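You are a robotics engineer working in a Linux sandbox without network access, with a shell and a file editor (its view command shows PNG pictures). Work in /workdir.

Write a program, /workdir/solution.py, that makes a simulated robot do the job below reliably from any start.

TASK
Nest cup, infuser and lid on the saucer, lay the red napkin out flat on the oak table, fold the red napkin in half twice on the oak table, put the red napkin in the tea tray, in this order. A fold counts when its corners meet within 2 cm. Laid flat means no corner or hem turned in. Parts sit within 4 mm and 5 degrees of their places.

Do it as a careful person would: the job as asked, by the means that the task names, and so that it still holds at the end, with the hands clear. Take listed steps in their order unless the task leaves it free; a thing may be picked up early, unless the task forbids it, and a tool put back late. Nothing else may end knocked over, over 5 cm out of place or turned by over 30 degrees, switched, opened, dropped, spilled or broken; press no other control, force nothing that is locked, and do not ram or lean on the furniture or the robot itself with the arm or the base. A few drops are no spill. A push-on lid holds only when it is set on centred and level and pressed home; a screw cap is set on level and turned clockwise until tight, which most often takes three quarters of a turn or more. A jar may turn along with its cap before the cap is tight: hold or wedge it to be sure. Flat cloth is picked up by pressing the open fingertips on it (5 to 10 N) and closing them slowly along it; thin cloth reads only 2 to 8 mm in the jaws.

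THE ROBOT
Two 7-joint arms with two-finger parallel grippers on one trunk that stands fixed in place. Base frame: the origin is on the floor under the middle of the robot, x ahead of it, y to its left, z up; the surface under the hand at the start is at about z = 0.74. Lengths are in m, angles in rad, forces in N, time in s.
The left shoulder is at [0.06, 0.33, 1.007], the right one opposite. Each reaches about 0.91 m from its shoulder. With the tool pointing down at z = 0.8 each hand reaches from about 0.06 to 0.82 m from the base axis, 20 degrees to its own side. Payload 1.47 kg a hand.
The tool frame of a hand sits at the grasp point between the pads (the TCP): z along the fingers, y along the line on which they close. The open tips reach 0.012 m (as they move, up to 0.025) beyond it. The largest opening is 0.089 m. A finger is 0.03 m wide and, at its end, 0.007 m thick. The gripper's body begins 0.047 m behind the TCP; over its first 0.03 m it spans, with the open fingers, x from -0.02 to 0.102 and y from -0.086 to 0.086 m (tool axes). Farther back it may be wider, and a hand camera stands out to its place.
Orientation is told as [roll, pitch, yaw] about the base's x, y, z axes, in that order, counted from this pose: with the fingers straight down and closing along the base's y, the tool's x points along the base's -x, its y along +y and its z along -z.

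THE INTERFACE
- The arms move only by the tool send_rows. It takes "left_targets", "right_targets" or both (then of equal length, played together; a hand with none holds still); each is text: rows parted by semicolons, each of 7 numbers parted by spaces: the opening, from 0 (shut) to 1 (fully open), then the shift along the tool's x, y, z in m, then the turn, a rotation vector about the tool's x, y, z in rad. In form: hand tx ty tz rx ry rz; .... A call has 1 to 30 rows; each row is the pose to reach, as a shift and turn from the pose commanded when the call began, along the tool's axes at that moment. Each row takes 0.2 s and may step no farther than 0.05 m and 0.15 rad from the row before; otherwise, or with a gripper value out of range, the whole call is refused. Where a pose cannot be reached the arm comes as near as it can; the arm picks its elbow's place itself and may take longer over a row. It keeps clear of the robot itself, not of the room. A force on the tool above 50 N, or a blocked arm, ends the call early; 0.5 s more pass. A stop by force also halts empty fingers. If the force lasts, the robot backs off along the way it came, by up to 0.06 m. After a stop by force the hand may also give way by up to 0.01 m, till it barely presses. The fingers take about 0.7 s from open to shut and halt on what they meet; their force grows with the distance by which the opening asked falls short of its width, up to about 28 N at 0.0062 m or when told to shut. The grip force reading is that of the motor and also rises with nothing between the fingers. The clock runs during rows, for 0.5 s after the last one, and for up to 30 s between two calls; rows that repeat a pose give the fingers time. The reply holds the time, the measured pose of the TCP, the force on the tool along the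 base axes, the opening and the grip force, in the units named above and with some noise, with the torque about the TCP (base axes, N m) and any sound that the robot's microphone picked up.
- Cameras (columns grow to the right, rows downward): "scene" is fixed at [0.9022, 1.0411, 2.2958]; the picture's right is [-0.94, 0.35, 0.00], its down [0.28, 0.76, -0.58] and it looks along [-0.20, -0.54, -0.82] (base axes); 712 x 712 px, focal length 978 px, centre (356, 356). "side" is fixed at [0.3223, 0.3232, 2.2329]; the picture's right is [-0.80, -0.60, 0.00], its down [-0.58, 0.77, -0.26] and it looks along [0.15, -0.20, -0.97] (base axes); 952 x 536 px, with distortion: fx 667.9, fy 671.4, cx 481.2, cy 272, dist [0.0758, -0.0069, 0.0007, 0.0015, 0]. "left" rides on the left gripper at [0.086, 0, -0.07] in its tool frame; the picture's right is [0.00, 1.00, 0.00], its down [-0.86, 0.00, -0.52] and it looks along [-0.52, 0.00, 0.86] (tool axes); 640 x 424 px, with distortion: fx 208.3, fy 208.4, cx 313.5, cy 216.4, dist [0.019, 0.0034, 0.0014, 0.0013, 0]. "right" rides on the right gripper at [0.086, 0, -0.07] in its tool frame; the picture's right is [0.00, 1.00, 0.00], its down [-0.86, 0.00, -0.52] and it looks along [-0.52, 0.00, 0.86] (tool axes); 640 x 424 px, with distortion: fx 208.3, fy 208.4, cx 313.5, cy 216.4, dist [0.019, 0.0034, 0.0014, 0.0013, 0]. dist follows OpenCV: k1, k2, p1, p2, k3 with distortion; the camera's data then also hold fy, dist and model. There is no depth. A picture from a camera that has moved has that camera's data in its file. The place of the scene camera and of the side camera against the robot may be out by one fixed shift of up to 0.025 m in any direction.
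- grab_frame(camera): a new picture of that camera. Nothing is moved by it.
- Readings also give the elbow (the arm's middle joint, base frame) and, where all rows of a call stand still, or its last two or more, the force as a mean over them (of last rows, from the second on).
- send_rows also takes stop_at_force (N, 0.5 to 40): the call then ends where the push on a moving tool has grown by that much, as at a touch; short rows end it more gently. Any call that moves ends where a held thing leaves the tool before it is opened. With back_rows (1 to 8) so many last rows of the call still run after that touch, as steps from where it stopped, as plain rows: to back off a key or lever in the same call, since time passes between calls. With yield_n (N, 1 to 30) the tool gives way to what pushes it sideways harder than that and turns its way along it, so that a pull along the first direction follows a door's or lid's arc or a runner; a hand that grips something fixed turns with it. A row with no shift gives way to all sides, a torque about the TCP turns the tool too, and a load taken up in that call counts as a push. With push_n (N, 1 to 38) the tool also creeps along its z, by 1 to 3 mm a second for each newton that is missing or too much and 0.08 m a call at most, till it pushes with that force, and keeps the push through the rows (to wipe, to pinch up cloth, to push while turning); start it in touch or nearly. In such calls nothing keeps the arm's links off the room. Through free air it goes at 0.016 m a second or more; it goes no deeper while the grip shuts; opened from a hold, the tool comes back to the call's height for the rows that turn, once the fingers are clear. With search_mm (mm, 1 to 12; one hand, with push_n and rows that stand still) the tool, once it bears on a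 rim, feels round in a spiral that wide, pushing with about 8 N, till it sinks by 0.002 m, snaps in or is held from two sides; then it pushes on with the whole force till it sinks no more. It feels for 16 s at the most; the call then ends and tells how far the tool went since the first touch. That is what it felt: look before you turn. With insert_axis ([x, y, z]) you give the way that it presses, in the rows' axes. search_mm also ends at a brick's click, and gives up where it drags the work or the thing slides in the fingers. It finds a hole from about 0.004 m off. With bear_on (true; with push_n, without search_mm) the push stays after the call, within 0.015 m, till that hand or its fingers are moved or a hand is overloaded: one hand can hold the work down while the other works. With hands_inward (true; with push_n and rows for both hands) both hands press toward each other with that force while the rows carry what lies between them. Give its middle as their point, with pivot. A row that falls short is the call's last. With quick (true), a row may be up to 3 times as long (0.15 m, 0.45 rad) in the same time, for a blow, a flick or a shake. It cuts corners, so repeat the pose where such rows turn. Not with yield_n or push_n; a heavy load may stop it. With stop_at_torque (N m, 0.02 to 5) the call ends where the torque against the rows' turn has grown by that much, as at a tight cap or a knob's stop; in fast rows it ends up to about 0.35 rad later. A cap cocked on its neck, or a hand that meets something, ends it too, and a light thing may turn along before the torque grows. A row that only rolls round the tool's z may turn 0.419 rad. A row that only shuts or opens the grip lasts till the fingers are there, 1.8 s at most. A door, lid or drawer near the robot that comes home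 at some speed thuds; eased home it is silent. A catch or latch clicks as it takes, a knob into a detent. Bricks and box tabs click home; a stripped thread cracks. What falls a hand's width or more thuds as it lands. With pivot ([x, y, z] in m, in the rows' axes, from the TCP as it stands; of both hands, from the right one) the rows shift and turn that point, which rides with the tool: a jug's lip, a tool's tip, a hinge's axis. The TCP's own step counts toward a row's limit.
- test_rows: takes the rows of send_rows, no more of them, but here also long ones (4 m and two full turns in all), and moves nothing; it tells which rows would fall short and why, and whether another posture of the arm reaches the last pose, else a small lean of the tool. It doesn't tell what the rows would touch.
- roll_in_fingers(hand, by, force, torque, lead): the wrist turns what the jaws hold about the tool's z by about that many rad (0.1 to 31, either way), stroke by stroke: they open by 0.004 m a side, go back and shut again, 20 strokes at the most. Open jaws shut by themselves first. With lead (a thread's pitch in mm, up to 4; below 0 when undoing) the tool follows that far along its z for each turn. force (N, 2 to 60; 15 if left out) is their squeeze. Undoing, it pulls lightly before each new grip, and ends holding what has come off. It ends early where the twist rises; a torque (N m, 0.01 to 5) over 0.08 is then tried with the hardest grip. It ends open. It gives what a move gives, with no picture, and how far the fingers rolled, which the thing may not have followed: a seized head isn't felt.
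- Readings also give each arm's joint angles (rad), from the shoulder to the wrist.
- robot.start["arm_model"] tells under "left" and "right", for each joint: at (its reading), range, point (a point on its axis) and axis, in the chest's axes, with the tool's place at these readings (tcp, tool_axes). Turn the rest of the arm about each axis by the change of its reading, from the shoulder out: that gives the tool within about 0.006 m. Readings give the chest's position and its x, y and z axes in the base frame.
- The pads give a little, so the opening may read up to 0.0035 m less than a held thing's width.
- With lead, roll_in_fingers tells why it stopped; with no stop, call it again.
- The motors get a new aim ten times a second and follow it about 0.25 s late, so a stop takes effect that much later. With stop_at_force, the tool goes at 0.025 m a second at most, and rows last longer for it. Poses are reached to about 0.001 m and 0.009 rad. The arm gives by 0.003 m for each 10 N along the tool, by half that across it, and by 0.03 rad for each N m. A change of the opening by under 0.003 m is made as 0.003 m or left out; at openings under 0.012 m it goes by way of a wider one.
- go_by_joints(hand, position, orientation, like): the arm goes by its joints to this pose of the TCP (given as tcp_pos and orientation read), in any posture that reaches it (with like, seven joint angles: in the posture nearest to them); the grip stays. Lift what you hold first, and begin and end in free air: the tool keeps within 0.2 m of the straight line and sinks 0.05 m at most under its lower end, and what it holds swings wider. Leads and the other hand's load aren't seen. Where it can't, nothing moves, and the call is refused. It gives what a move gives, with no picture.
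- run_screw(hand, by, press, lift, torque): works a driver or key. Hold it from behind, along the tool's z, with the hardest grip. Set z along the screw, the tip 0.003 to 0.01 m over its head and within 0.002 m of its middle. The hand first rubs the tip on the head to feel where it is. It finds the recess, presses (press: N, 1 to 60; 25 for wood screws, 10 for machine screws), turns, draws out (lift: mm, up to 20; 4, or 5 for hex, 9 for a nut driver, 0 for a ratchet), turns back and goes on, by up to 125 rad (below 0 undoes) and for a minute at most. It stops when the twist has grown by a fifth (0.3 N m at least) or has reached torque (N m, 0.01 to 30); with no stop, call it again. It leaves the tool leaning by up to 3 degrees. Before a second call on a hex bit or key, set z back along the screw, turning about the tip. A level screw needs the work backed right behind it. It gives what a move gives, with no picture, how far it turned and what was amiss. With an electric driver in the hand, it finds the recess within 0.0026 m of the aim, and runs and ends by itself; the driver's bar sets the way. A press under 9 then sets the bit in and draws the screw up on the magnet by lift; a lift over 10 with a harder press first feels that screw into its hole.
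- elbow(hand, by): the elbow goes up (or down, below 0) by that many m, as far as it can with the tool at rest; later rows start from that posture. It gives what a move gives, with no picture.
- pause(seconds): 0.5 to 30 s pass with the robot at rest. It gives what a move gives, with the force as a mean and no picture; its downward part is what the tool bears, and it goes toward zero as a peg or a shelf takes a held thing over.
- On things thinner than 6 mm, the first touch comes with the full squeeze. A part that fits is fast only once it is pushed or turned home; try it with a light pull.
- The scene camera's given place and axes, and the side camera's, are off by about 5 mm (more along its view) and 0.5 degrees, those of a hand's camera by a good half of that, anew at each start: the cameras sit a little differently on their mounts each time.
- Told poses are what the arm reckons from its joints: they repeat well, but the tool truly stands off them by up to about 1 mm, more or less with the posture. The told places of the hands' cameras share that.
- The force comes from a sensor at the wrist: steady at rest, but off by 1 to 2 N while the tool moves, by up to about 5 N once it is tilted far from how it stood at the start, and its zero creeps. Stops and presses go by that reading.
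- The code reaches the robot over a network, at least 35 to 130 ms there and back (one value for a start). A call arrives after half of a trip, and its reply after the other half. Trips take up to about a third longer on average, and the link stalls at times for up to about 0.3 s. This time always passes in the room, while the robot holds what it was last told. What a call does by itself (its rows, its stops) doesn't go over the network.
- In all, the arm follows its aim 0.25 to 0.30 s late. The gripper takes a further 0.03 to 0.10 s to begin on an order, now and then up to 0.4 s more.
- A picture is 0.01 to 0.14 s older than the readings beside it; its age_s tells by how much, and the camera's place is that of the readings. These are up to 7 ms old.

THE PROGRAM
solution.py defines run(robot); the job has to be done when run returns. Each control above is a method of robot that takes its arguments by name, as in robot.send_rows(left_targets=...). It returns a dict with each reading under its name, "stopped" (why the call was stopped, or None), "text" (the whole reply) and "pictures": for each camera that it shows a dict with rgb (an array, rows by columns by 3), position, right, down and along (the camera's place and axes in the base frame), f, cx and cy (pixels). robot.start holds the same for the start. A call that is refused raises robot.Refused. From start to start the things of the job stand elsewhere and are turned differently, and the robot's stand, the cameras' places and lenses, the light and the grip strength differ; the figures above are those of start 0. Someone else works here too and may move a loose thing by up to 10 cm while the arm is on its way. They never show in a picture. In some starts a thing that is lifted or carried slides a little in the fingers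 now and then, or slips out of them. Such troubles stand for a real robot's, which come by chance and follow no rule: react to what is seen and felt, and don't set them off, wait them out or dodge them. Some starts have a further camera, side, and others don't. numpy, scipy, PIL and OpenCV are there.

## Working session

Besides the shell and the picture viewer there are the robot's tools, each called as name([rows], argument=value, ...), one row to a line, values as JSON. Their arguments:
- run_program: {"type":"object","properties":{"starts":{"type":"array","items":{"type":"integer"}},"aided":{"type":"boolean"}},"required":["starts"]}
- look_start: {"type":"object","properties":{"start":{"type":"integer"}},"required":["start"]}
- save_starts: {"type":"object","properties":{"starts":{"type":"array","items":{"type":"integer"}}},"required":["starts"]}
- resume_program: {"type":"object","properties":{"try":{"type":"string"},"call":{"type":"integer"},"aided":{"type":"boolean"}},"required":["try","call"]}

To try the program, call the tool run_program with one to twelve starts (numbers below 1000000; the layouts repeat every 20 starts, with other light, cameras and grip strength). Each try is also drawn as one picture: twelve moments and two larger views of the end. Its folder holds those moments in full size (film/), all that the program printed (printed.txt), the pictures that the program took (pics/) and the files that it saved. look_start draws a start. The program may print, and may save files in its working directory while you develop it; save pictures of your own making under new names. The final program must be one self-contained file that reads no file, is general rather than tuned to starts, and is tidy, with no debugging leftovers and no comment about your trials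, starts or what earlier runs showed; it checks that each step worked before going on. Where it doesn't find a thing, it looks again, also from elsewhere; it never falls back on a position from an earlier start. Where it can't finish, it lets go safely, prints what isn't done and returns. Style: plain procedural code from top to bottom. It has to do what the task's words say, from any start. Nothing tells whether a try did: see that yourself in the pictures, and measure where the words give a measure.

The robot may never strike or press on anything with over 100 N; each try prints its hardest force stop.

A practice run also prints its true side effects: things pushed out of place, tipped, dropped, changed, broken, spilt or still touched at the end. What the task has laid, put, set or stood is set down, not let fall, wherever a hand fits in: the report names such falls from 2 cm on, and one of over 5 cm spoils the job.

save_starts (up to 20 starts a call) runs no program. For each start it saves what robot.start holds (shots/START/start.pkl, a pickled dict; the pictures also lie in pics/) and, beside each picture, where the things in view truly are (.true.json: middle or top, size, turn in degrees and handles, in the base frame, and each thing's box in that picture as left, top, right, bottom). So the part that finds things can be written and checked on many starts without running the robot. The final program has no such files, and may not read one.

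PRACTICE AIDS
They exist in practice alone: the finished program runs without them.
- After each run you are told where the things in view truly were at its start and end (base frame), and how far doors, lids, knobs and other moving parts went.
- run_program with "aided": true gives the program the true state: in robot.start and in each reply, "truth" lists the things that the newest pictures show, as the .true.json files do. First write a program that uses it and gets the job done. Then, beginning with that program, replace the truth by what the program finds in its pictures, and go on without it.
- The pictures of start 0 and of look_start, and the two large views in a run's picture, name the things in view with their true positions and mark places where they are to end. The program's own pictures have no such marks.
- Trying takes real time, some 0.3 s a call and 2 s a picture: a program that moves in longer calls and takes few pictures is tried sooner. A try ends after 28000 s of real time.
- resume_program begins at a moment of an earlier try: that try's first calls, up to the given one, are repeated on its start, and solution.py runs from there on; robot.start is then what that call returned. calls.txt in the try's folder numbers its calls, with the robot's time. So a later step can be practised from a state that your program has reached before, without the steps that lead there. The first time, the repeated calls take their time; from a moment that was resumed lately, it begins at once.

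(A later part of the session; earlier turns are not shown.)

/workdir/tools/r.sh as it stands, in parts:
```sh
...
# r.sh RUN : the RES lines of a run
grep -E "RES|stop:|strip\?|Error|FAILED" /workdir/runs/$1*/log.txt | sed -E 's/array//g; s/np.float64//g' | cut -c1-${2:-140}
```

```bash
cd /workdir; for s in 44 45 46 48 49 50 52 53 56 41; do echo "== $s"; grep -E "RES (start|raised|pinch|deeper|hang|down|end|carry|opening)" runs/205_start$s/log.txt | sed -E 's/array//g; s/np.float64//g; s/ +/ /g' | cut -c1-150; done
```

```text
== 44
 355.6 762 RES start a [-165 -166 168 171] s [81 80 78 74] z [1 1 7 6] max 337 tip [92 88] 0.0425 0.0425
 355.6 762 RES opening 0.52 0.0022
 380.3 840 RES raised a [-136 -138 136 139] s [63 62 63 58] z [1 1 7 6] max 277 tip [ 0 87] 0.0353 0.0029
 394.7 898 RES pinch a [-115 -112 109 113] s [71 72 73 70] z [1 1 6 5] max 228 tip [ 0 68] 0.0032 0.0029
 399.7 927 RES deeper a [-109 -107 106 110] s [73 75 72 70] z [1 1 4 4] max 219 tip [ 1 68] 0.0032 0.0029
 405.5 974 RES hang a [-192 -186 -199 -202] s [131 132 129 127] z [27 33 41 31] max 16 tip [-185 131] 0.0032 0.0029
 410.7 1013 RES down a [-121 -112 -112 -121] s [128 132 130 126] z [3 1 5 7] max 12 tip [ 0 131] 0.0032 0.0029
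 416.2 1036 RES end a [-124 -114 -116 -123] s [127 132 129 125] z [3 1 6 7] max 13 tip [-20 131] 0.0223 0.022
 438.6 1070 RES carry a [89 78 81 88] s [65 70 67 63] z [3 1 6 7] max 13 tip [ 7 345] 0.0223 0.0889
 454.5 1125 RES pinch a [94 82 87 93] s [70 73 68 67] z [3 1 7 7] max 14 tip [ 7 344] 0.0223 0.0029
 462.4 1168 RES hang a [161 145 174 178] s [59 76 66 60] z [ 7 7 24 9] max 36 tip [261 637] 0.0223 0.0029
 468.7 1211 RES down a [125 116 111 123] s [70 82 78 71] z [ 9 7 9 14] max 16 tip [261 637] 0.0223 0.0029
 480.0 1253 RES end a [185 176 171 184] s [70 83 78 72] z [ 9 7 9 14] max 16 tip [261 637] 0.0223 0.0619
== 45
 525.3 1200 RES start a [-171 -168 165 168] s [77 79 78 82] z [1 2 8 1] max 338 tip [93 89] 0.0425 0.0428
 525.3 1200 RES opening 0.52 0.0019
 548.5 1276 RES raised a [-138 -135 133 136] s [60 62 59 64] z [1 2 8 1] max 274 tip [-1 88] 0.0357 0.0031
 563.5 1341 RES pinch a [-114 -109 110 115] s [71 73 67 70] z [1 2 8 1] max 229 tip [-1 70] 0.0031 0.0031
 572.7 1389 RES deeper a [-110 -105 101 106] s [72 73 72 74] z [1 2 6 1] max 216 tip [-1 70] 0.0031 0.0031
 578.7 1429 RES hang a [-201 -197 -219 -201] s [125 124 133 127] z [29 36 49 33] max 28 tip [-185 132] 0.0031 0.0031
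 583.9 1462 RES down a [-122 -104 -112 -122] s [124 129 133 130] z [1 1 7 1] max 19 tip [ -1 134] 0.0031 0.0031
 590.5 1481 RES end a [-123 -105 -113 -123] s [123 130 132 130] z [1 1 8 1] max 19 tip [-21 132] 0.022 0.0223
 612.5 1508 RES carry a [86 68 76 85] s [61 67 70 67] z [1 1 8 1] max 19 tip [ 15 347] 0.022 0.0887
 626.3 1557 RES pinch a [86 68 75 85] s [66 72 74 72] z [1 1 8 1] max 19 tip [ 15 347] 0.022 0.0047
 637.1 1620 RES hang a [179 169 186 178] s [75 69 83 72] z [29 21 46 23] max 33 tip [-657 -342] 0.022 0.0043
 643.3 1649 RES down a [105 107 98 111] s [80 74 81 72] z [ 7 7 14 7] max 17 tip [-657 -342] 0.022 0.0047
 654.6 1674 RES end a [165 167 157 172] s [81 75 83 74] z [ 7 7 15 7] max 19 tip [-656 -342] 0.022 0.0623
== 46
 644.6 1526 RES start a [-168 -165 169 170] s [80 78 84 82] z [1 2 3 1] max 338 tip [93 90] 0.0424 0.0429
 644.6 1526 RES opening 0.52 0.0021
 670.1 1594 RES raised a [-137 -133 137 140] s [66 63 63 61] z [1 2 3 1] max 277 tip [ 0 89] 0.0356 0.0029
 685.2 1645 RES pinch a [-108 -102 113 117] s [75 73 71 68] z [1 2 3 1] max 225 tip [ 2 71] 0.0036 0.0029
 694.4 1681 RES deeper a [-94 -89 107 109] s [81 77 73 71] z [1 2 3 1] max 204 tip [ 2 72] 0.0031 0.0031
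 700.2 1714 RES hang a [-193 -191 -220 -194] s [140 138 131 127] z [35 45 43 32] max 30 tip [-185 134] 0.0031 0.0031
 706.1 1745 RES down a [-108 -97 -111 -115] s [147 147 148 140] z [1 1 2 1] max 19 tip [ 0 135] 0.0031 0.0031
 711.9 1760 RES end a [-109 -98 -110 -117] s [147 147 147 140] z [1 1 4 1] max 20 tip [-20 133] 0.0224 0.0224
 732.5 1783 RES carry a [80 68 81 87] s [73 73 72 65] z [1 1 4 1] max 20 tip [ 43 339] 0.0224 0.0889
 750.6 1850 RES pinch a [ 94 83 87 101] s [70 72 71 62] z [1 1 5 1] max 20 tip [ 43 339] 0.0224 0.0031
 758.7 1891 RES hang a [152 149 174 160] s [69 61 71 56] z [ 7 7 29 7] max 35 tip [-56 630] 0.0224 0.0031
 765.0 1924 RES down a [135 132 111 138] s [78 72 81 65] z [ 9 7 11 7] max 32 tip [-56 630] 0.0224 0.0031
 776.4 1954 RES end a [196 192 173 199] s [79 73 83 66] z [ 8 7 11 7] max 31 tip [-55 630] 0.0224 0.0624
== 48
 372.2 834 RES start a [-167 -170 165 170] s [78 77 77 77] z [1 2 3 1] max 340 tip [92 87] 0.0429 0.0424
 372.2 834 RES opening 0.4 0.0024
 391.7 890 RES raised a [-137 -140 138 143] s [63 60 60 60] z [1 1 2 1] max 284 tip [-1 89] 0.0355 0.0029
 401.5 936 RES pinch a [-113 -113 110 113] s [74 74 73 74] z [1 1 4 1] max 226 tip [ 0 68] 0.0032 0.0029
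 410.7 987 RES deeper a [-111 -112 107 111] s [70 71 70 69] z [1 2 3 1] max 223 tip [-1 68] 0.0032 0.0035
 416.6 1030 RES hang a [-180 -175 -200 -182] s [127 131 123 120] z [25 30 36 26] max 27 tip [-185 133] 0.0032 0.0032
 422.8 1069 RES down a [-122 -112 -118 -123] s [129 134 127 127] z [1 1 5 1] max 13 tip [ 0 134] 0.0032 0.0032
 430.9 1097 RES end a [-124 -114 -119 -125] s [128 133 127 127] z [1 1 4 1] max 13 tip [-19 133] 0.0224 0.0224
 451.2 1123 RES carry a [87 78 83 89] s [65 70 64 64] z [1 1 4 1] max 13 tip [-29 194] 0.0224 0.0888
 468.9 1195 RES pinch a [104 94 99 105] s [63 68 61 62] z [1 1 4 1] max 12 tip [-29 194] 0.0224 0.0115
 479.0 1249 RES hang a [171 131 196 178] s [63 59 53 60] z [ 7 7 18 7] max 66 tip [-413 -65] 0.0224 0.0112
 485.1 1287 RES down a [139 73 124 140] s [67 51 63 64] z [ 7 7 17 7] max 68 tip [-413 -65] 0.0224 0.0112
 496.4 1323 RES end a [197 129 185 199] s [69 53 67 66] z [ 7 6 13 7] max 71 tip [-413 -65] 0.0224 0.0621
== 49
 301.1 634 RES start a [-171 -163 169 167] s [78 79 83 83] z [1 2 2 1] max 339 tip [92 91] 0.0424 0.0428
 301.1 634 RES opening 0.4 0.002
 321.9 684 RES raised a [-145 -136 139 139] s [60 61 63 65] z [1 2 2 1] max 284 tip [ 0 88] 0.0356 0.0028
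 332.3 728 RES pinch a [-113 -108 113 115] s [72 72 75 75] z [1 2 2 1] max 228 tip [ 0 70] 0.0032 0.0028
 341.5 777 RES deeper a [-110 -104 109 111] s [70 70 74 73] z [1 2 3 1] max 221 tip [ 0 70] 0.0032 0.0028
 347.6 824 RES hang a [-195 -191 -204 -194] s [124 124 134 127] z [23 37 38 27] max 20 tip [-185 132] 0.0032 0.0028
 353.6 867 RES down a [-124 -109 -120 -124] s [124 128 133 128] z [3 1 5 4] max 16 tip [ -1 132] 0.0032 0.0028
 359.3 887 RES end a [-125 -110 -120 -125] s [124 127 131 128] z [3 1 4 4] max 16 tip [-19 132] 0.022 0.022
 381.4 917 RES carry a [87 71 82 87] s [61 64 68 65] z [3 1 4 4] max 16 tip [ 11 346] 0.022 0.0888
 395.4 971 RES pinch a [89 73 63 89] s [67 70 83 72] z [3 1 6 4] max 30 tip [ 11 346] 0.022 0.0072
 406.7 1042 RES hang a [170 162 173 172] s [66 55 89 75] z [24 21 57 26] max 51 tip [-802 201] 0.022 0.0064
 412.9 1083 RES down a [116 103 89 115] s [69 65 88 72] z [ 9 7 10 10] max 33 tip [-802 201] 0.022 0.0068
 424.5 1127 RES end a [174 161 155 176] s [74 72 91 76] z [ 9 7 9 11] max 27 tip [-802 201] 0.022 0.062
 636.4 1741 RES start a [-170 -163 164 165] s [79 79 71 76] z [1 2 2 1] max 334 tip [89 85] 0.0428 0.0424
 636.4 1741 RES opening 0.4 0.002
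 656.0 1784 RES raised a [-144 -136 139 140] s [61 62 52 58] z [1 2 2 1] max 284 tip [ 0 99] 0.0356 0.0036
 661.9 1818 RES pinch a [-127 -114 127 131] s [66 69 58 62] z [2 1 2 1] max 258 tip [ 0 69] 0.0032 0.0036
 671.4 1878 RES deeper a [-115 -103 119 122] s [67 69 54 59] z [2 1 2 1] max 237 tip [-1 68] 0.0032 0.0032
 677.2 1914 RES hang a [-192 -190 -219 -194] s [121 124 115 121] z [15 28 35 22] max 34 tip [-186 131] 0.0032 0.0032
 682.6 1946 RES down a [-136 -115 -125 -135] s [116 126 117 115] z [1 1 5 2] max 23 tip [ 0 132] 0.0032 0.0032
 688.3 1963 RES end a [-137 -116 -125 -136] s [116 125 117 115] z [1 1 4 2] max 23 tip [-19 131] 0.022 0.022
== 50
 507.5 1242 RES start a [-170 -164 168 168] s [76 76 75 79] z [1 1 2 1] max 338 tip [93 85] 0.0428 0.0425
 507.5 1242 RES opening 0.4 0.002
 525.8 1302 RES raised a [-139 -133 137 139] s [62 64 62 66] z [1 1 2 1] max 278 tip [ 0 88] 0.0355 0.0027
 540.4 1359 RES pinch a [-112 -106 110 115] s [75 75 70 73] z [1 2 2 1] max 227 tip [ 1 70] 0.0032 0.0027
 549.8 1409 RES deeper a [-107 -102 105 108] s [73 73 72 73] z [1 2 2 1] max 216 tip [ 1 70] 0.0032 0.0032
 556.0 1449 RES hang a [-200 -198 -209 -212] s [125 124 130 126] z [29 39 50 34] max 23 tip [-185 127] 0.0032 0.0032
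 561.2 1487 RES down a [-121 -106 -112 -121] s [122 122 128 124] z [1 1 3 2] max 16 tip [ 0 127] 0.0032 0.0032
 566.8 1507 RES end a [-122 -107 -114 -123] s [121 123 127 123] z [1 1 3 2] max 16 tip [-21 126] 0.0225 0.0225
== 52
 365.4 877 RES start a [-166 -165 166 172] s [77 72 80 80] z [1 2 4 1] max 338 tip [92 86] 0.0425 0.0425
 365.4 877 RES opening 0.4 0.0025
 393.9 973 RES end a [-164 -162 167 173] s [70 64 62 63] z [1 2 3 1] max 337 tip [ 0 98] 0.0352 0.0428
 409.5 1000 RES start a [-166 -163 165 171] s [68 62 72 74] z [1 2 3 1] max 337 tip [104 73] 0.0352 0.0428
 409.5 1000 RES opening 0.5 0.0025
 430.9 1072 RES raised a [-143 -136 131 136] s [47 39 64 65] z [1 2 4 1] max 280 tip [ 0 87] 0.0352 0.0025
 446.7 1142 RES pinch a [-114 -110 108 114] s [59 51 74 76] z [1 2 3 1] max 228 tip [ 1 68] 0.0032 0.0025
 456.0 1194 RES deeper a [-108 -107 99 105] s [59 55 73 75] z [1 2 3 1] max 214 tip [ 1 68] 0.0032 0.0027
 461.9 1244 RES hang a [-201 -198 -211 -200] s [117 112 121 128] z [30 35 45 34] max 19 tip [-186 131] 0.0032 0.0027
 467.2 1290 RES down a [-120 -107 -112 -119] s [114 115 129 133] z [1 1 5 1] max 22 tip [ -1 130] 0.0032 0.0027
 474.6 1322 RES end a [-121 -108 -115 -120] s [113 114 130 132] z [1 1 3 1] max 22 tip [-21 130] 0.0225 0.0215
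== 53
 362.1 891 RES start a [-172 -161 173 167] s [77 82 79 80] z [6 8 4 1] max 344 tip [93 86] 0.0424 0.0428
 362.1 891 RES opening 0.52 0.0021
 383.5 956 RES raised a [-139 -128 137 134] s [61 66 62 65] z [6 8 6 1] max 277 tip [ 0 88] 0.0353 0.0027
 393.6 1001 RES pinch a [-113 -92 110 116] s [73 78 74 73] z [6 7 3 1] max 230 tip [ 1 72] 0.0032 0.0027
 403.1 1055 RES deeper a [-109 -88 108 113] s [72 78 73 72] z [5 6 1 1] max 222 tip [ 1 72] 0.0032 0.0032
 409.7 1098 RES hang a [-184 -180 -205 -205] s [121 128 140 134] z [28 46 51 33] max 36 tip [-185 131] 0.0032 0.0027
 414.8 1132 RES down a [-122 -100 -113 -123] s [123 134 139 130] z [1 1 7 1] max 24 tip [ -1 132] 0.0032 0.0032
 420.5 1151 RES end a [-122 -101 -111 -124] s [123 134 138 129] z [ 1 1 10 1] max 23 tip [-20 132] 0.0221 0.0221
== 56
 474.5 1078 RES start a [-167 -174 158 170] s [79 79 82 72] z [1 1 1 1] max 344 tip [92 71] 0.0425 0.0429
 474.5 1078 RES opening 0.4 0.002
 496.3 1125 RES raised a [-129 -136 128 138] s [67 68 67 61] z [1 2 1 1] max 275 tip [ 0 87] 0.0356 0.0029
 506.5 1171 RES pinch a [-113 -114 83 96] s [74 76 83 84] z [1 2 1 1] max 211 tip [-2 69] 0.0033 0.0029
 511.5 1202 RES deeper a [-105 -108 78 92] s [71 74 84 84] z [1 2 1 1] max 200 tip [-3 70] 0.0033 0.0029
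 517.3 1247 RES hang a [-192 -192 -199 -197] s [128 132 117 138] z [33 34 59 43] max 30 tip [-185 130] 0.0033 0.0029
 522.9 1293 RES down a [-109 -98 -94 -105] s [133 142 120 141] z [1 1 4 2] max 23 tip [ 0 131] 0.0033 0.0029
 531.0 1323 RES end a [-111 -100 -96 -107] s [133 142 120 142] z [1 1 4 2] max 24 tip [-20 130] 0.022 0.022
== 41
 490.9 1269 RES start a [-167 -160 174 169] s [76 79 78 79] z [1 2 2 1] max 342 tip [93 80] 0.0429 0.0425
 490.9 1269 RES opening 0.4 0.0019
 509.7 1330 RES raised a [-158 -151 162 160] s [42 46 45 47] z [1 2 2 1] max 320 tip [ 0 100] 0.0355 0.0022
 521.1 1388 RES pinch a [-109 -110 152 152] s [72 74 50 50] z [1 2 2 1] max 263 tip [ 3 66] 0.0022 0.0022
 531.0 1442 RES deeper a [-110 -110 141 142] s [66 67 38 40] z [1 2 3 1] max 254 tip [ 2 66] 0.0022 0.003
 537.0 1481 RES hang a [-184 -183 -210 -197] s [124 131 109 111] z [20 27 22 22] max 35 tip [-185 130] 0.0022 0.003
 542.3 1520 RES down a [-128 -116 -146 -142] s [128 133 107 109] z [1 1 1 1] max 39 tip [ 0 131] 0.0022 0.003
 548.3 1541 RES end a [-129 -117 -145 -142] s [127 132 107 109] z [1 1 1 1] max 38 tip [-21 131] 0.0226 0.0218
```

```bash
cd /workdir; for r in runs/205_* runs/200_* runs/20[1-4]_*; do grep -E "RES (corner|folded)" $r/log.txt | sed -E 's/array//g; s/np.float64//g; s/ +/ /g' | grep -A1 -E "folded\? 2" | grep -v "^--" | sed "s|^|$(basename $r) |" | cut -c1-150; done
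```

```text
205_start41  556.0 1552 RES folded? 2 [0.1896 0.1789] fill 0.881 true [ 4. 13. 22. 26. 34. 38.]
205_start41  579.0 1627 RES folded? 2 [0.1806 0.1778] fill 0.904 true [13. 17. 20. 21. 23. 30.]
205_start41  582.0 1632 RES corner spread 33.1 alike 0.98 [170.6 138.9] true [13. 17. 20. 21. 23. 30.]
205_start44  424.4 1052 RES folded? 2 [0.1785 0.17 ] fill 0.946 true [ 4. 6. 8. 9. 11. 13.]
205_start44  426.3 1056 RES corner spread 13.9 alike 0.98 [164.8 163. ] true [ 4. 6. 8. 9. 11. 13.]
205_start44  489.2 1270 RES folded? 2 [0.175 0.1669] fill 0.920 true [ 5. 7. 15. 15. 16. 16.]
205_start44  492.2 1275 RES corner spread 16.1 alike 0.98 [151.4 159. ] true [ 5. 7. 15. 15. 16. 16.]
205_start45  598.8 1491 RES folded? 2 [0.1809 0.1749] fill 0.912 true [ 6. 11. 12. 15. 18. 19.]
205_start45  600.8 1495 RES corner spread 9.3 alike 0.99 [165.9 170.5] true [ 6. 11. 12. 15. 18. 19.]
205_start45  661.0 1681 RES folded? 2 [0.1734 0.1701] fill 0.942 true [ 5. 6. 10. 11. 15. 19.]
205_start45  663.1 1684 RES corner spread 16.6 alike 0.99 [158.3 168. ] true [ 5. 6. 10. 11. 15. 19.]
205_start46  720.1 1769 RES folded? 2 [0.1783 0.1768] fill 0.916 true [ 3. 10. 10. 12. 13. 20.]
205_start46  722.2 1772 RES corner spread 14.6 alike 0.98 [167.7 172.7] true [ 3. 10. 10. 12. 13. 20.]
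205_start48  439.5 1107 RES folded? 2 [0.1767 0.1739] fill 0.935 true [ 2. 5. 7. 9. 11. 13.]
205_start48  441.5 1110 RES corner spread 12.5 alike 0.98 [166.8 161.7] true [ 2. 5. 7. 9. 11. 13.]
205_start48  503.0 1333 RES folded? 2 [0.1724 0.1656] fill 0.934 true [ 4. 13. 15. 58. 70. 71.]
205_start48  505.0 1336 RES corner spread 13.5 alike 0.97 [148.7 160.5] true [ 4. 13. 15. 58. 70. 71.]
205_start49  367.9 899 RES folded? 2 [0.1751 0.1734] fill 0.945 true [ 4. 6. 9. 12. 16. 16.]
205_start49  370.0 903 RES corner spread 7.7 alike 0.98 [166.4 169.2] true [ 4. 6. 9. 12. 16. 16.]
205_start49  431.7 1138 RES folded? 2 [0.1758 0.1742] fill 0.919 true [ 3. 14. 16. 21. 26. 27.]
205_start49  434.0 1141 RES corner spread 29.7 alike 0.99 [154.6 152.8] true [ 3. 14. 16. 21. 26. 27.]
205_start50  576.9 1521 RES folded? 2 [0.1788 0.1773] fill 0.928 true [ 2. 8. 10. 11. 15. 16.]
205_start50  578.9 1524 RES corner spread 16.1 alike 0.97 [166.5 158.4] true [ 2. 8. 10. 11. 15. 16.]
205_start52  483.8 1334 RES folded? 2 [0.1805 0.1783] fill 0.913 true [ 7. 13. 17. 18. 19. 22.]
205_start52  485.9 1338 RES corner spread 8.1 alike 0.96 [164.4 174.6] true [ 7. 13. 17. 18. 19. 22.]
205_start53  428.0 1160 RES folded? 2 [0.1805 0.1734] fill 0.926 true [ 6. 14. 18. 21. 23. 23.]
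205_start53  430.0 1163 RES corner spread 22.4 alike 0.96 [167. 170.4] true [ 6. 14. 18. 21. 23. 23.]
205_start56  538.5 1333 RES folded? 2 [0.1757 0.1737] fill 0.925 true [ 7. 9. 14. 20. 22. 24.]
205_start56  540.5 1336 RES corner spread 21.4 alike 0.91 [150.8 153.2] true [ 7. 9. 14. 20. 22. 24.]
200_start31  330.3 571 RES folded? 2 [0.1773 0.1747] fill 0.936 true [ 4. 9. 9. 10. 10. 13.]
200_start31  332.2 573 RES corner spread 13.2 alike 0.98 [167.1 169.9] true [ 4. 9. 9. 10. 10. 13.]
200_start31  387.7 766 RES folded? 2 [0.2196 0.1849] fill 0.746 true [ 5. 8. 10. 23. 27. 34.]
200_start35  327.9 539 RES folded? 2 [0.1956 0.1866] fill 0.859 true [ 8. 16. 18. 32. 37. 47.]
200_start35  352.5 598 RES folded? 2 [0.1912 0.1854] fill 0.877 true [ 9. 23. 27. 29. 35. 43.]
200_start37  391.8 795 RES folded? 2 [0.1906 0.1891] fill 0.845 true [ 1. 19. 22. 22. 39. 40.]
200_start37  647.0 1511 RES folded? 1 [0.3391 0.1826] fill 0.911 true [ 4. 5. 333. 335. 336. 338.]
201_start31  387.2 945 RES folded? 2 [0.2095 0.179 ] fill 0.754 true [ 6. 9. 14. 23. 25. 31.]
202_start31  388.3 181 RES folded? 2 [0.2163 0.1797] fill 0.790 true [ 8. 38. 43. 46. 84. 89.]
```

```bash
cd /workdir; for s in 41 42 47 56; do echo "== $s"; grep -vE "uneven|TRUE|close look|shift|near |held|gripped|down |find " runs/205_start$s/log.txt | sed -E 's/array//g; s/np.float64//g; s/ +/ /g' | cut -c1-170 | tail -n +3 | head -70; done
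```

```text
== 41
 39.6 53 stop: stopped in row 8 (right hand): the force on the tool changed by as much as was asked; the commanded pose now lies on the row's line, as far along as the to
 65.4 90 stop: stopped in row 19 (right hand): the force on the tool changed by as much as was asked; the commanded pose now lies on the row's line, as far along as the t
 91.6 125 stop: stopped in row 8 (right hand): the force on the tool changed by as much as was asked; the commanded pose now lies on the row's line, as far along as the t
 98.2 134 tray [ 0.545 -0.375] 24.000000000000004 0.67427635
 98.2 134 lane 0.1 -0.16268966259902778 0.444 [ 0.6889 -0.3104] [ 0.545 -0.375] 24.000000000000004 {'left': ([ 0.0012, 0.0022, -0.0003]), 'right': ([-0.0037, 0.0024, -0.0
 106.8 145 drag (([0.6046, 0.4141]), 0.96, 3) (([0.793 , 0.3642]), 0.61, 3)
 122.3 190 pinched [0.0033]
 141.7 274 pair (([0.5794, 0.144 ]), 0.96, 3) (([0.3534, 0.0024]), 0.48, 3)
 169.4 364 pinched [0.0037, 0.0019]
 169.4 364 lay way 1 half 0.111 [((-2.0), 0, (0.4), 0.013), ((-1.9), 0, (1.1), 0.035)]
 177.7 402 taut 0.283 0.0019 0.0037
 202.9 494 pair (([0.629, 0.232]), 0.45, 3) (([0.333 , 0.1325]), 0.94, 0)
 231.2 548 pinched [0.0019, 0.0015]
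 231.2 548 lay way -1 half 0.135 [((-2.8), 0, (1.2), 0.035), ((-2.6), 0, (1.1), 0.013)]
 238.0 568 taut 0.283 0.0015 0.0019
 261.6 639 pair (([0.6126, 0.2644]), 0.94, 2) (([ 0.613 , -0.0505]), 0.92, 1)
 288.5 704 pinched [0.0022, 0.0022]
 288.5 704 lay way 1 half 0.146 [((1.5), 0, (0.1), 0.013), ((-1.6), 0, (0.1), 0.013)]
 294.2 726 taut 0.305 0.0022 0.0022
 321.8 814 flat? [0.3305 0.3271 0.3348 0.3326] area 0.1104 out -0.0148 0.0058 [0.94, 0.95, 0.96, 0.96]
 321.8 814 pair (([ 0.6317, -0.06 ]), 0.96, 1) (([ 0.3012, -0.063 ]), 0.95, 0)
 344.6 867 pinched [0.0019, 0.0]
 364.0 919 flat? [0.3212 0.3247 0.3328 0.3306] area 0.1084 out -0.0050 0.0051 [0.91, 0.93, 0.93, 0.95]
 364.0 919 pair (([0.3069, 0.2539]), 0.93, 3) (([0.6396, 0.2499]), 0.95, 2)
 379.1 937 stop: [('left hand out of reach, approached as far as the arm can', 'row 2 (row 2: joint 2, 4 at its end (1 is at the shoulder); short by 0.028 m and 0.0 rad)'
 386.2 948 flat? [0.3197 0.3245 0.3327 0.333 ] area 0.1087 out -0.0059 0.0066 [0.9, 0.93, 0.94, 0.95]
 386.2 948 pair (([ 0.6249, -0.0746]), 0.9, 1) (([ 0.3052, -0.0777]), 0.93, 0)
 407.1 1001 pinched [0.0019, 0.0019]
 407.1 1001 lay way 1 half 0.152 [((3.0), 0, (1.7), 0.013), ((-3.1), 0, (1.5), 0.013)]
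 438.1 1107 flat? [0.3298 0.33 0.3267 0.3348] area 0.1103 out -0.0062 0.0061 [0.93, 0.95, 0.94, 0.94]
 456.5 1142 pinched [0.0019, 0.0019]
 483.6 1255 RES folded? 1 [0.3431 0.1722] fill 0.964 true [ 5. 8. 329. 335. 337. 342.]
 486.4 1259 RES corner spread 10.6 alike 0.98 [163.1 330.5] true [ 5. 8. 329. 335. 337. 342.]
 489.1 1265 RES corner spread 2.0 alike 0.98 [342.2 166.1] true [ 5. 8. 329. 335. 337. 342.]
 490.9 1269 RES start a [-167 -160 174 169] s [76 79 78 79] z [1 2 2 1] max 342 tip [93 80] 0.0429 0.0425
 490.9 1269 RES opening 0.4 0.0019
 507.7 1319 pinched [0.0022]
 509.7 1330 RES raised a [-158 -151 162 160] s [42 46 45 47] z [1 2 2 1] max 320 tip [ 0 100] 0.0355 0.0022
 521.1 1388 RES pinch a [-109 -110 152 152] s [72 74 50 50] z [1 2 2 1] max 263 tip [ 3 66] 0.0022 0.0022
 531.0 1442 RES deeper a [-110 -110 141 142] s [66 67 38 40] z [1 2 3 1] max 254 tip [ 2 66] 0.0022 0.003
 531.0 1443 rolled [0.5 0.05] 0.3 0.13038514821800457
 537.0 1481 RES hang a [-184 -183 -210 -197] s [124 131 109 111] z [20 27 22 22] max 35 tip [-185 130] 0.0022 0.003
 548.3 1541 RES end a [-129 -117 -145 -142] s [127 132 107 109] z [1 1 1 1] max 38 tip [-21 131] 0.0226 0.0218
 556.0 1552 RES folded? 2 [0.1896 0.1789] fill 0.881 true [ 4. 13. 22. 26. 34. 38.]
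 556.0 1552 shake left [0.6047 0.191 ] 0.79
 569.4 1599 pinched [0.0111]
 579.0 1627 RES folded? 2 [0.1806 0.1778] fill 0.904 true [13. 17. 20. 21. 23. 30.]
 582.0 1632 RES corner spread 33.1 alike 0.98 [170.6 138.9] true [13. 17. 20. 21. 23. 30.]
 583.9 1634 shake left [0.5992 0.212 ] 0.82
 596.6 1672 pinched [0.0019]
 618.8 1742 pair (([0.5057, 0.209 ]), 0.7, 1) (([0.316 , 0.0022]), 0.58, 3)
 640.1 1790 pinched [0.0022, 0.0022]
 640.1 1790 lay way -1 half 0.116 [((2.0), 0, (0.7), 0.035), ((-1.7), 0, (0.7), 0.035)]
 645.6 1812 stop: stopped in row 8 (right hand): the force on the tool changed by as much as was asked; the commanded pose now lies on the row's line, as far along as the
 645.6 1812 taut 0.243 0.0022 0.0022
 670.3 1888 pair (([0.4125, 0.343 ]), 0.97, 0) (([0.5895, 0.0683]), 0.92, 3)
 701.1 1956 pinched [0.0019, 0.0022]
 701.1 1956 lay way 1 half 0.152 [((2.2), 0, (-0.6), 0.013), ((-0.9), 0, (-0.6), 0.013)]
== 42
 40.4 59 stop: stopped in row 7 (right hand): the force on the tool changed by as much as was asked; the commanded pose now lies on the row's line, as far along as the to
 70.5 97 stop: stopped in row 18 (right hand): the force on the tool changed by as much as was asked; the commanded pose now lies on the row's line, as far along as the t
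 97.2 137 stop: stopped in row 7 (right hand): the force on the tool changed by as much as was asked; the commanded pose now lies on the row's line, as far along as the t
 104.7 149 tray [ 0.485 -0.355] 22.5 0.68345845
 104.7 149 lane 0.10312152867043795 -0.14687847132956205 0.392 [ 0.3338 -0.4196] [ 0.485 -0.355] 22.500000000000004 {'left': ([-0.0017, 0.0004, 0.0016]), 'right': ([ 0.00
 109.4 155 pair (([0.5455, 0.2706]), 0.97, 3) (([0.7159, 0.1176]), 0.94, 0)
 140.2 225 pinched [0.002, 0.002]
 140.2 225 lay way -1 half 0.134 [((1.8), 0, (-0.3), 0.013), ((-1.6), -0.65, (-1.6), 0.051)]
 171.9 318 flat? [0.3245 0.3274 0.3294 0.3318] area 0.1080 out -0.0062 0.0048 [0.94, 0.98, 0.96, 0.99]
 200.7 379 pinched [0.002, 0.002]
 229.2 479 RES folded? 1 [0.3383 0.1693] fill 0.968 true [ 4. 5. 333. 333. 337. 337.]
 232.0 483 RES corner spread 4.1 alike 0.97 [164.5 335.4] true [ 4. 5. 333. 333. 337. 337.]
 234.9 488 RES corner spread 6.0 alike 0.99 [334.5 161. ] true [ 4. 5. 333. 333. 337. 337.]
 236.8 491 RES start a [-163 -168 169 169] s [82 85 78 76] z [1 2 4 1] max 337 tip [93 87] 0.0428 0.0423
 236.8 491 RES opening 0.52 0.002
 255.0 534 pinched [0.0015]
 264.2 562 RES end a [-162 -165 170 170] s [68 67 57 55] z [1 1 4 1] max 335 tip [-1 87] 0.0355 0.0529
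 272.1 572 RES folded? 1 [0.3327 0.1748] fill 0.885 true [ 3. 3. 332. 333. 335. 335.]
 272.1 572 shake left [0.6215 0.2589] 0.98
 292.0 626 pinched [0.0024]
 312.0 688 pair (([0.5126, 0.2371]), 0.35, 0) (([0.5931, 0.0317]), 0.84, 1)
 338.0 754 pinched [0.002, 0.0024]
 338.0 754 lay way 1 half 0.081 [((2.1), 0, (-0.4), 0.035), ((1.6), 0.2, (-0.0), 0.013)]
 344.1 787 stop: stopped in row 8 (right hand): the force on the tool changed by as much as was asked; the commanded pose now lies on the row's line, as far along as the 
 344.1 787 taut 0.174 0.0024 0.002
 372.5 889 pair (([0.6172, 0.215 ]), 0.64, 0) (([ 0.6111, -0.0089]), 0.44, 1)
 404.4 983 pinched [0.0024, 0.0024]
 404.4 983 lay way 1 half 0.081 [((-2.7), 0, (0.0), 0.035), ((1.5), 0.2, (0.0), 0.035)]
 412.9 1028 stop: stopped in row 13 (right hand): the force on the tool changed by as much as was asked; the commanded pose now lies on the row's line, as far along as th
 412.9 1028 taut 0.191 0.0024 0.0024
 442.2 1131 pair (([0.6019, 0.2296]), 0.81, 1) (([ 0.3812, -0.0079]), 0.59, 2)
 470.3 1215 pinched [0.0024, 0.002]
 470.3 1215 lay way -1 half 0.132 [((-2.6), 0, (1.1), 0.013), ((-1.6), 0, (0.7), 0.035)]
 477.2 1250 taut 0.283 0.002 0.0027
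 502.9 1358 pair (([0.2947, 0.2579]), 0.43, 1) (([0.5574, 0.067 ]), 0.97, 2)
 528.2 1432 pinched [0.002, 0.002]
 528.2 1432 lay way 1 half 0.142 [((-2.9), 0, (-0.9), 0.035), ((-1.1), 0, (-0.5), 0.013)]
 559.7 1549 pair (([0.6141, 0.251 ]), 0.31, 1) (([ 0.6405, -0.0394]), 0.47, 2)
 586.7 1637 pinched [0.0024, 0.0024]
 586.7 1637 lay way 1 half 0.132 [((2.6), 0, (0.1), 0.035), ((2.9), 0, (-0.3), 0.035)]
 619.2 1729 pair (([0.6246, 0.2425]), 0.38, 1) (([ 0.6154, -0.0529]), 0.71, 1)
 643.0 1784 pinched [0.002, 0.0032]
 643.0 1784 lay way 1 half 0.132 [((2.7), 0, (0.4), 0.035), ((-2.0), 0, (0.0), 0.035)]
 673.5 1887 pair (([0.6063, 0.2638]), 0.36, 1) (([ 0.6161, -0.0654]), 0.88, 2)
 699.2 1952 pinched [0.0, 0.0024]
== 47
 41.8 49 stop: stopped in row 8 (right hand): the force on the tool changed by as much as was asked; the commanded pose now lies on the row's line, as far along as the to
 62.5 78 stop: stopped in row 7 (right hand): the force on the tool changed by as much as was asked; the commanded pose now lies on the row's line, as far along as the to
 88.7 110 stop: stopped in row 18 (right hand): the force on the tool changed by as much as was asked; the commanded pose now lies on the row's line, as far along as the 
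 114.6 143 stop: stopped in row 7 (right hand): the force on the tool changed by as much as was asked; the commanded pose now lies on the row's line, as far along as the 
 121.8 153 tray [ 0.495 -0.16 ] 115.49999999999999 0.6951122
 121.8 153 lane 0.3217805289927732 0.10356105798554639 0.54 [ 0.4224 -0.0134] [ 0.495 -0.16 ] 115.49999999999999 {'left': ([-0.0013, -0.0003, -0.0016]), 'right': ([ 0.000
 126.3 161 drag (([0.4675, 0.4528]), 0.89, 0) (([0.618 , 0.3428]), 0.64, 3)
 139.2 197 pinched [0.0021]
 155.7 250 pair (([0.6642, 0.306 ]), 0.95, 1) (([0.386 , 0.1921]), 0.48, 0)
 188.9 320 pinched [0.0028, 0.0021]
 188.9 320 lay way 1 half 0.134 [((-2.8), 0, (1.2), 0.013), ((-2.1), -0.2, (1.2), 0.035)]
 195.0 344 stop: stopped in row 4 (right hand): the force on the tool changed by as much as was asked; the commanded pose now lies on the row's line, as far along as the 
 195.0 344 taut 0.265 0.0021 0.0028
 219.5 421 pair (([0.6365, 0.475 ]), 0.95, 1) (([0.6009, 0.1598]), 0.2, 0)
 244.7 467 pinched [0.0028, 0.0021]
 244.7 467 lay way 1 half 0.137 [((-1.6), 0, (-0.0), 0.013), ((-1.4), -0.35, (0.1), 0.03)]
 251.5 488 stop: stopped in row 4 (left hand): the force on the tool changed by as much as was asked; the commanded pose now lies on the row's line, as far along as the t
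 251.5 488 taut 0.274 0.0021 0.0028
 278.5 555 pair (([0.6129, 0.2438]), 0.41, 1) (([0.3182, 0.1563]), 0.91, 3)
 301.5 613 pinched [0.0021, 0.0]
 318.1 644 pair (([0.634 , 0.4627]), 0.95, 1) (([0.6243, 0.1628]), 0.59, 0)
 344.0 708 pinched [0.0016, 0.0021]
 344.0 708 lay way 1 half 0.134 [((-1.7), 0, (0.1), 0.013), ((-1.7), -0.35, (0.0), 0.035)]
 350.6 730 taut 0.283 0.0021 0.0016
 376.4 803 pair (([0.6275, 0.1638]), 0.85, 0) (([0.3074, 0.1848]), 0.9, 3)
 398.0 846 pinched [0.0021, 0.0016]
 398.0 846 lay way 1 half 0.138 [((2.9), 0, (1.8), 0.013), ((-1.5), -0.35, (1.5), 0.051)]
 433.0 946 pair (([0.5803, 0.144 ]), 0.63, 3) (([0.2696, 0.1692]), 0.94, 2)
 453.1 987 pinched [0.0021, 0.0021]
 453.1 987 lay way 1 half 0.145 [((1.6), -0.65, (2.1), 0.035), ((3.1), 0.35, (1.6), 0.013)]
 463.5 1029 stop: [('right hand out of reach, approached as far as the arm can', 'row 5 (row 5: the arm would meet the other arm; short by 0.022 m and 0.0 rad)')] {'left'
 483.3 1079 pair (([0.3734, 0.4602]), 0.86, 0) (([0.4415, 0.1478]), 0.88, 1)
 506.9 1135 pinched [0.0021, 0.0023]
 506.9 1135 lay way -1 half 0.152 [((-1.3), 0, (-0.3), 0.013), ((-1.4), 0, (-0.1), 0.013)]
 535.0 1236 pair (([0.2805, 0.5042]), 0.95, 0) (([0.2899, 0.1769]), 0.65, 1)
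 563.6 1310 pinched [0.0016, 0.0021]
 563.6 1310 lay way -1 half 0.148 [((-1.6), 0, (0.0), 0.013), ((-2.4), 0, (-0.0), 0.035)]
 591.1 1393 pair (([0.615 , 0.4521]), 0.69, 2) (([0.6021, 0.1498]), 0.83, 2)
 612.2 1438 pinched [0.0021, 0.0021]
 612.2 1438 lay way 1 half 0.142 [((-3.1), 0, (0.4), 0.035), ((-1.6), -0.2, (-0.0), 0.013)]
 640.1 1516 flat? [0.3208 0.3161 0.322 0.3337] area 0.1081 out -0.0034 0.0134 [0.85, 0.93, 0.96, 0.62, 0.53]
 640.1 1517 pair (([0.626 , 0.1869]), 0.62, 2) (([0.3064, 0.1583]), 0.93, 1)
 659.5 1552 pinched [0.0016, 0.0021]
 659.5 1552 lay way 1 half 0.142 [((1.6), -0.5, (1.5), 0.035), ((-3.1), -0.2, (1.5), 0.013)]
 688.3 1625 pair (([0.6531, 0.1949]), 0.41, 1) (([0.3497, 0.1201]), 0.96, 0)
 717.8 1674 pinched [0.0021, 0.0]
 735.6 1702 pair (([0.6104, 0.4948]), 0.95, 2) (([0.6617, 0.176 ]), 0.8, 1)
 755.8 1728 pinched [0.0021, 0.0021]
 755.8 1728 lay way 1 half 0.142 [((-1.4), 0, (-0.2), 0.013), ((-2.4), -0.35, (-0.2), 0.035)]
 785.2 1794 flat? [0.3327 0.3322 0.3317 0.3307] area 0.1112 out -0.0040 0.0061 [0.91, 0.91, 0.92, 0.96]
 809.2 1848 pinched [0.0021, 0.0]
 825.4 1888 pair (([0.617 , 0.1551]), 0.93, 1) (([0.3087, 0.1571]), 0.92, 0)
 848.6 1924 pinched [0.0021, 0.0021]
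 848.6 1924 lay way 1 half 0.134 [((1.6), -0.65, (1.6), 0.051), ((3.1), -0.2, (1.6), 0.013)]
== 56
 38.6 46 stop: stopped in row 8 (right hand): the force on the tool changed by as much as was asked; the commanded pose now lies on the row's line, as far along as the to
 64.6 79 stop: stopped in row 19 (right hand): the force on the tool changed by as much as was asked; the commanded pose now lies on the row's line, as far along as the t
 101.8 125 stop: stopped in row 8 (right hand): the force on the tool changed by as much as was asked; the commanded pose now lies on the row's line, as far along as the 
 108.4 134 tray [ 0.49 -0.1 ] 75.0 0.72738373
 108.4 134 lane 0.34890470795490675 0.15580941590981345 0.542 [0.5266 0.0521] [ 0.49 -0.1 ] 75.0 {'left': ([-0.0007, 0.0023, -0.0005]), 'right': ([ 0.0032, -0.0005, -0.00
 112.5 140 drag (([0.4952, 0.4331]), 0.96, 3) (([0.698 , 0.2547]), 0.57, 0)
 131.4 187 pinched [0.002]
 148.5 240 pair (([0.4683, 0.4584]), 0.96, 3) (([0.352 , 0.2309]), 0.71, 0)
 173.5 305 pinched [0.0015, 0.0024]
 173.5 305 lay way -1 half 0.107 [((-2.3), 0, (0.7), 0.013), ((-1.5), 0, (0.5), 0.035)]
 181.1 331 taut 0.283 0.0024 0.0015
 204.6 391 pair (([0.6203, 0.4936]), 0.98, 2) (([0.5825, 0.1677]), 0.96, 1)
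 229.0 444 pinched [0.0024, 0.002]
 229.0 444 lay way 1 half 0.152 [((-1.6), 0, (0.1), 0.013), ((-1.7), -0.35, (0.1), 0.013)]
 257.4 518 pair (([0.6165, 0.1824]), 0.77, 1) (([0.3255, 0.166 ]), 0.93, 0)
 280.9 557 pinched [0.002, 0.0084]
 280.9 557 lay way 1 half 0.131 [((1.7), -0.65, (1.6), 0.035), ((3.1), -0.35, (1.6), 0.013)]
 286.9 576 stop: stopped in row 4 (left hand): the force on the tool changed by as much as was asked; the commanded pose now lies on the row's line, as far along as the t
 286.9 576 taut 0.256 0.0029 0.002
 292.9 594 stop: [('right hand out of reach, approached as far as the arm can', 'row 6 (row 6: the arm would meet the other arm; short by 0.022 m and 0.0 rad)')] {'left':
 311.6 647 pair (([0.35 , 0.4943]), 0.95, 2) (([0.4033, 0.1631]), 0.95, 3)
 335.8 704 pinched [0.0024, 0.002]
 335.8 704 lay way -1 half 0.139 [((-1.5), 0, (-0.1), 0.013), ((-2.9), 0, (-0.2), 0.051)]
 363.2 785 flat? [0.3305 0.3105 0.3268 0.3309] area 0.1076 out -0.0083 0.0112 [0.94, 0.94, 0.94, 0.71]
 363.2 785 pair (([0.651 , 0.2031]), 0.94, 0) (([0.3226, 0.1663]), 0.94, 3)
 387.8 836 pinched [0.002, 0.002]
 387.8 836 lay way 1 half 0.139 [((1.7), -0.5, (1.5), 0.051), ((-3.0), -0.35, (1.5), 0.013)]
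 419.4 926 flat? [0.3317 0.3344 0.3323 0.3307] area 0.1103 out -0.0057 0.0032 [0.95, 0.91, 0.96, 0.95]
 440.2 974 pinched [0.002, 0.002]
 468.0 1068 RES folded? 1 [0.3436 0.1694] fill 0.944 true [ 7. 15. 325. 332. 337. 344.]
 470.5 1072 RES corner spread 2.2 alike 0.99 [162.3 342.2] true [ 7. 15. 325. 332. 337. 344.]
 472.9 1076 RES corner spread 15.7 alike 0.98 [325.2 157.5] true [ 7. 15. 325. 332. 337. 344.]
 474.5 1078 RES start a [-167 -174 158 170] s [79 79 82 72] z [1 1 1 1] max 344 tip [92 71] 0.0425 0.0429
 474.5 1078 RES opening 0.4 0.002
 494.6 1117 pinched [0.0029]
 496.3 1125 RES raised a [-129 -136 128 138] s [67 68 67 61] z [1 2 1 1] max 275 tip [ 0 87] 0.0356 0.0029
 506.5 1171 RES pinch a [-113 -114 83 96] s [74 76 83 84] z [1 2 1 1] max 211 tip [-2 69] 0.0033 0.0029
 511.5 1202 RES deeper a [-105 -108 78 92] s [71 74 84 84] z [1 2 1 1] max 200 tip [-3 70] 0.0033 0.0029
 511.5 1204 rolled [0.46 0.2 ] 0.15 0.12999306516468337
 517.3 1247 RES hang a [-192 -192 -199 -197] s [128 132 117 138] z [33 34 59 43] max 30 tip [-185 130] 0.0033 0.0029
 531.0 1323 RES end a [-111 -100 -96 -107] s [133 142 120 142] z [1 1 4 2] max 24 tip [-20 130] 0.022 0.022
 538.5 1333 RES folded? 2 [0.1757 0.1737] fill 0.925 true [ 7. 9. 14. 20. 22. 24.]
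 540.5 1336 RES corner spread 21.4 alike 0.91 [150.8 153.2] true [ 7. 9. 14. 20. 22. 24.]
 542.1 1339 shake left [0.546 0.3556] 0.32
 557.3 1396 pinched [0.002]
 577.9 1467 pair (([0.5479, 0.4414]), 0.95, 0) (([0.312 , 0.2534]), 0.55, 1)
 604.2 1552 pinched [0.0048, 0.0024]
 604.2 1552 lay way -1 half 0.128 [((-2.6), 0, (1.0), 0.013), ((-1.4), -0.2, (0.9), 0.035)]
 610.0 1591 stop: stopped in row 4 (right hand): the force on the tool changed by as much as was asked; the commanded pose now lies on the row's line, as far along as the
 610.0 1591 taut 0.251 0.0024 0.004
 612.0 1603 stop: stopped in row 8 (right hand): the force on the tool passed its limit at 50 N (the readings are from after the stop); the commanded pose is now the meas
 634.7 1690 pair (([0.579 , 0.4799]), 0.93, 0) (([0.5484, 0.1539]), 0.44, 1)
 655.0 1749 pinched [0.0035, 0.0015]
 655.0 1749 lay way 1 half 0.142 [((-1.6), 0, (0.0), 0.013), ((-2.2), -0.35, (0.1), 0.035)]
 683.5 1829 drag (([0.35 , 0.4349]), 0.95, 1)
 693.9 1850 pinched [0.002]
```

```bash
cd /workdir; cat tools/at.py; cat tools/mont.py
```

```text
# at.py RUNDIR t0 t1 -> list of hand pictures taken in that time
import sys,glob,cv2,numpy as np
def pics(d,t0,t1):
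    fs=sorted(f for f in glob.glob(d+'/pics/*.png') if f.endswith(('left.png','right.png')) and not f.split('/')[-1].startswith('000'))
    sh=[l.split() for l in open(d+'/shots.txt')]
    import json
    calls=open(d+'/calls.txt').read().splitlines()
    out=[]
    for f,s in zip(fs[len(fs)-len(sh):],sh):
        if t0<=float(s[2])<=t1: out.append((f,s))
    return out,len(fs),len(sh)
if __name__=='__main__':
    rows=[]
    for a in sys.argv[1:]:
        r,t0,t1=a.split(':'); d=glob.glob('/workdir/runs/%s*'%r)[0]
        o,n,m=pics(d,float(t0),float(t1))
        if n!=m: print('count',n,m)
        ims=[]
        for f,s in o:
            im=cv2.imread(f)[60:330,170:460].copy(); cv2.putText(im,'%s %s %s'%(r[-7:],s[1],s[2]),(3,14),0,0.45,(255,255,255),1); ims.append(im)
        rows.append(np.hstack(ims))
    W=max(r.shape[1] for r in rows)
    cv2.imwrite('/workdir/view/m.png',np.vstack([np.pad(r,((0,0),(0,W-r.shape[1]),(0,0))) for r in rows]))
import sys,cv2,numpy as np
# mont.py out cols width files...
out=sys.argv[1]; cols=int(sys.argv[2]); W=int(sys.argv[3]); fs=sys.argv[4:]
ims=[]
for f in fs:
    im=cv2.imread(f); h=int(im.shape[0]*W/im.shape[1]); im=cv2.resize(im,(W,h),interpolation=cv2.INTER_AREA if W<im.shape[1] else cv2.INTER_CUBIC)
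    t='/'.join(f.split('/')[-3::2]).replace('.png','')
    cv2.putText(im,t,(4,14),0,0.45,(0,0,0),3);cv2.putText(im,t,(4,14),0,0.45,(255,255,255),1)
    ims.append(im)
rows=[]
for i in range(0,len(ims),cols):
    l=ims[i:i+cols]; H=max(x.shape[0] for x in l)
    l=[np.pad(x,((0,H-x.shape[0]),(0,0),(0,0))) for x in l]
    while len(l)<cols: l.append(l[0]*0)
    rows.append(np.hstack(l))
cv2.imwrite(out,np.vstack(rows))
```

```bash
cd /workdir; python tools/at.py 205_start44:442:481 205_start45:614:655 205_start46:735:777 205_start48:455:497 205_start49:383:425; python -c "
import cv2; print(cv2.imread('/workdir/view/m.png').shape)"
```

```text
(1350, 1450, 3)
```

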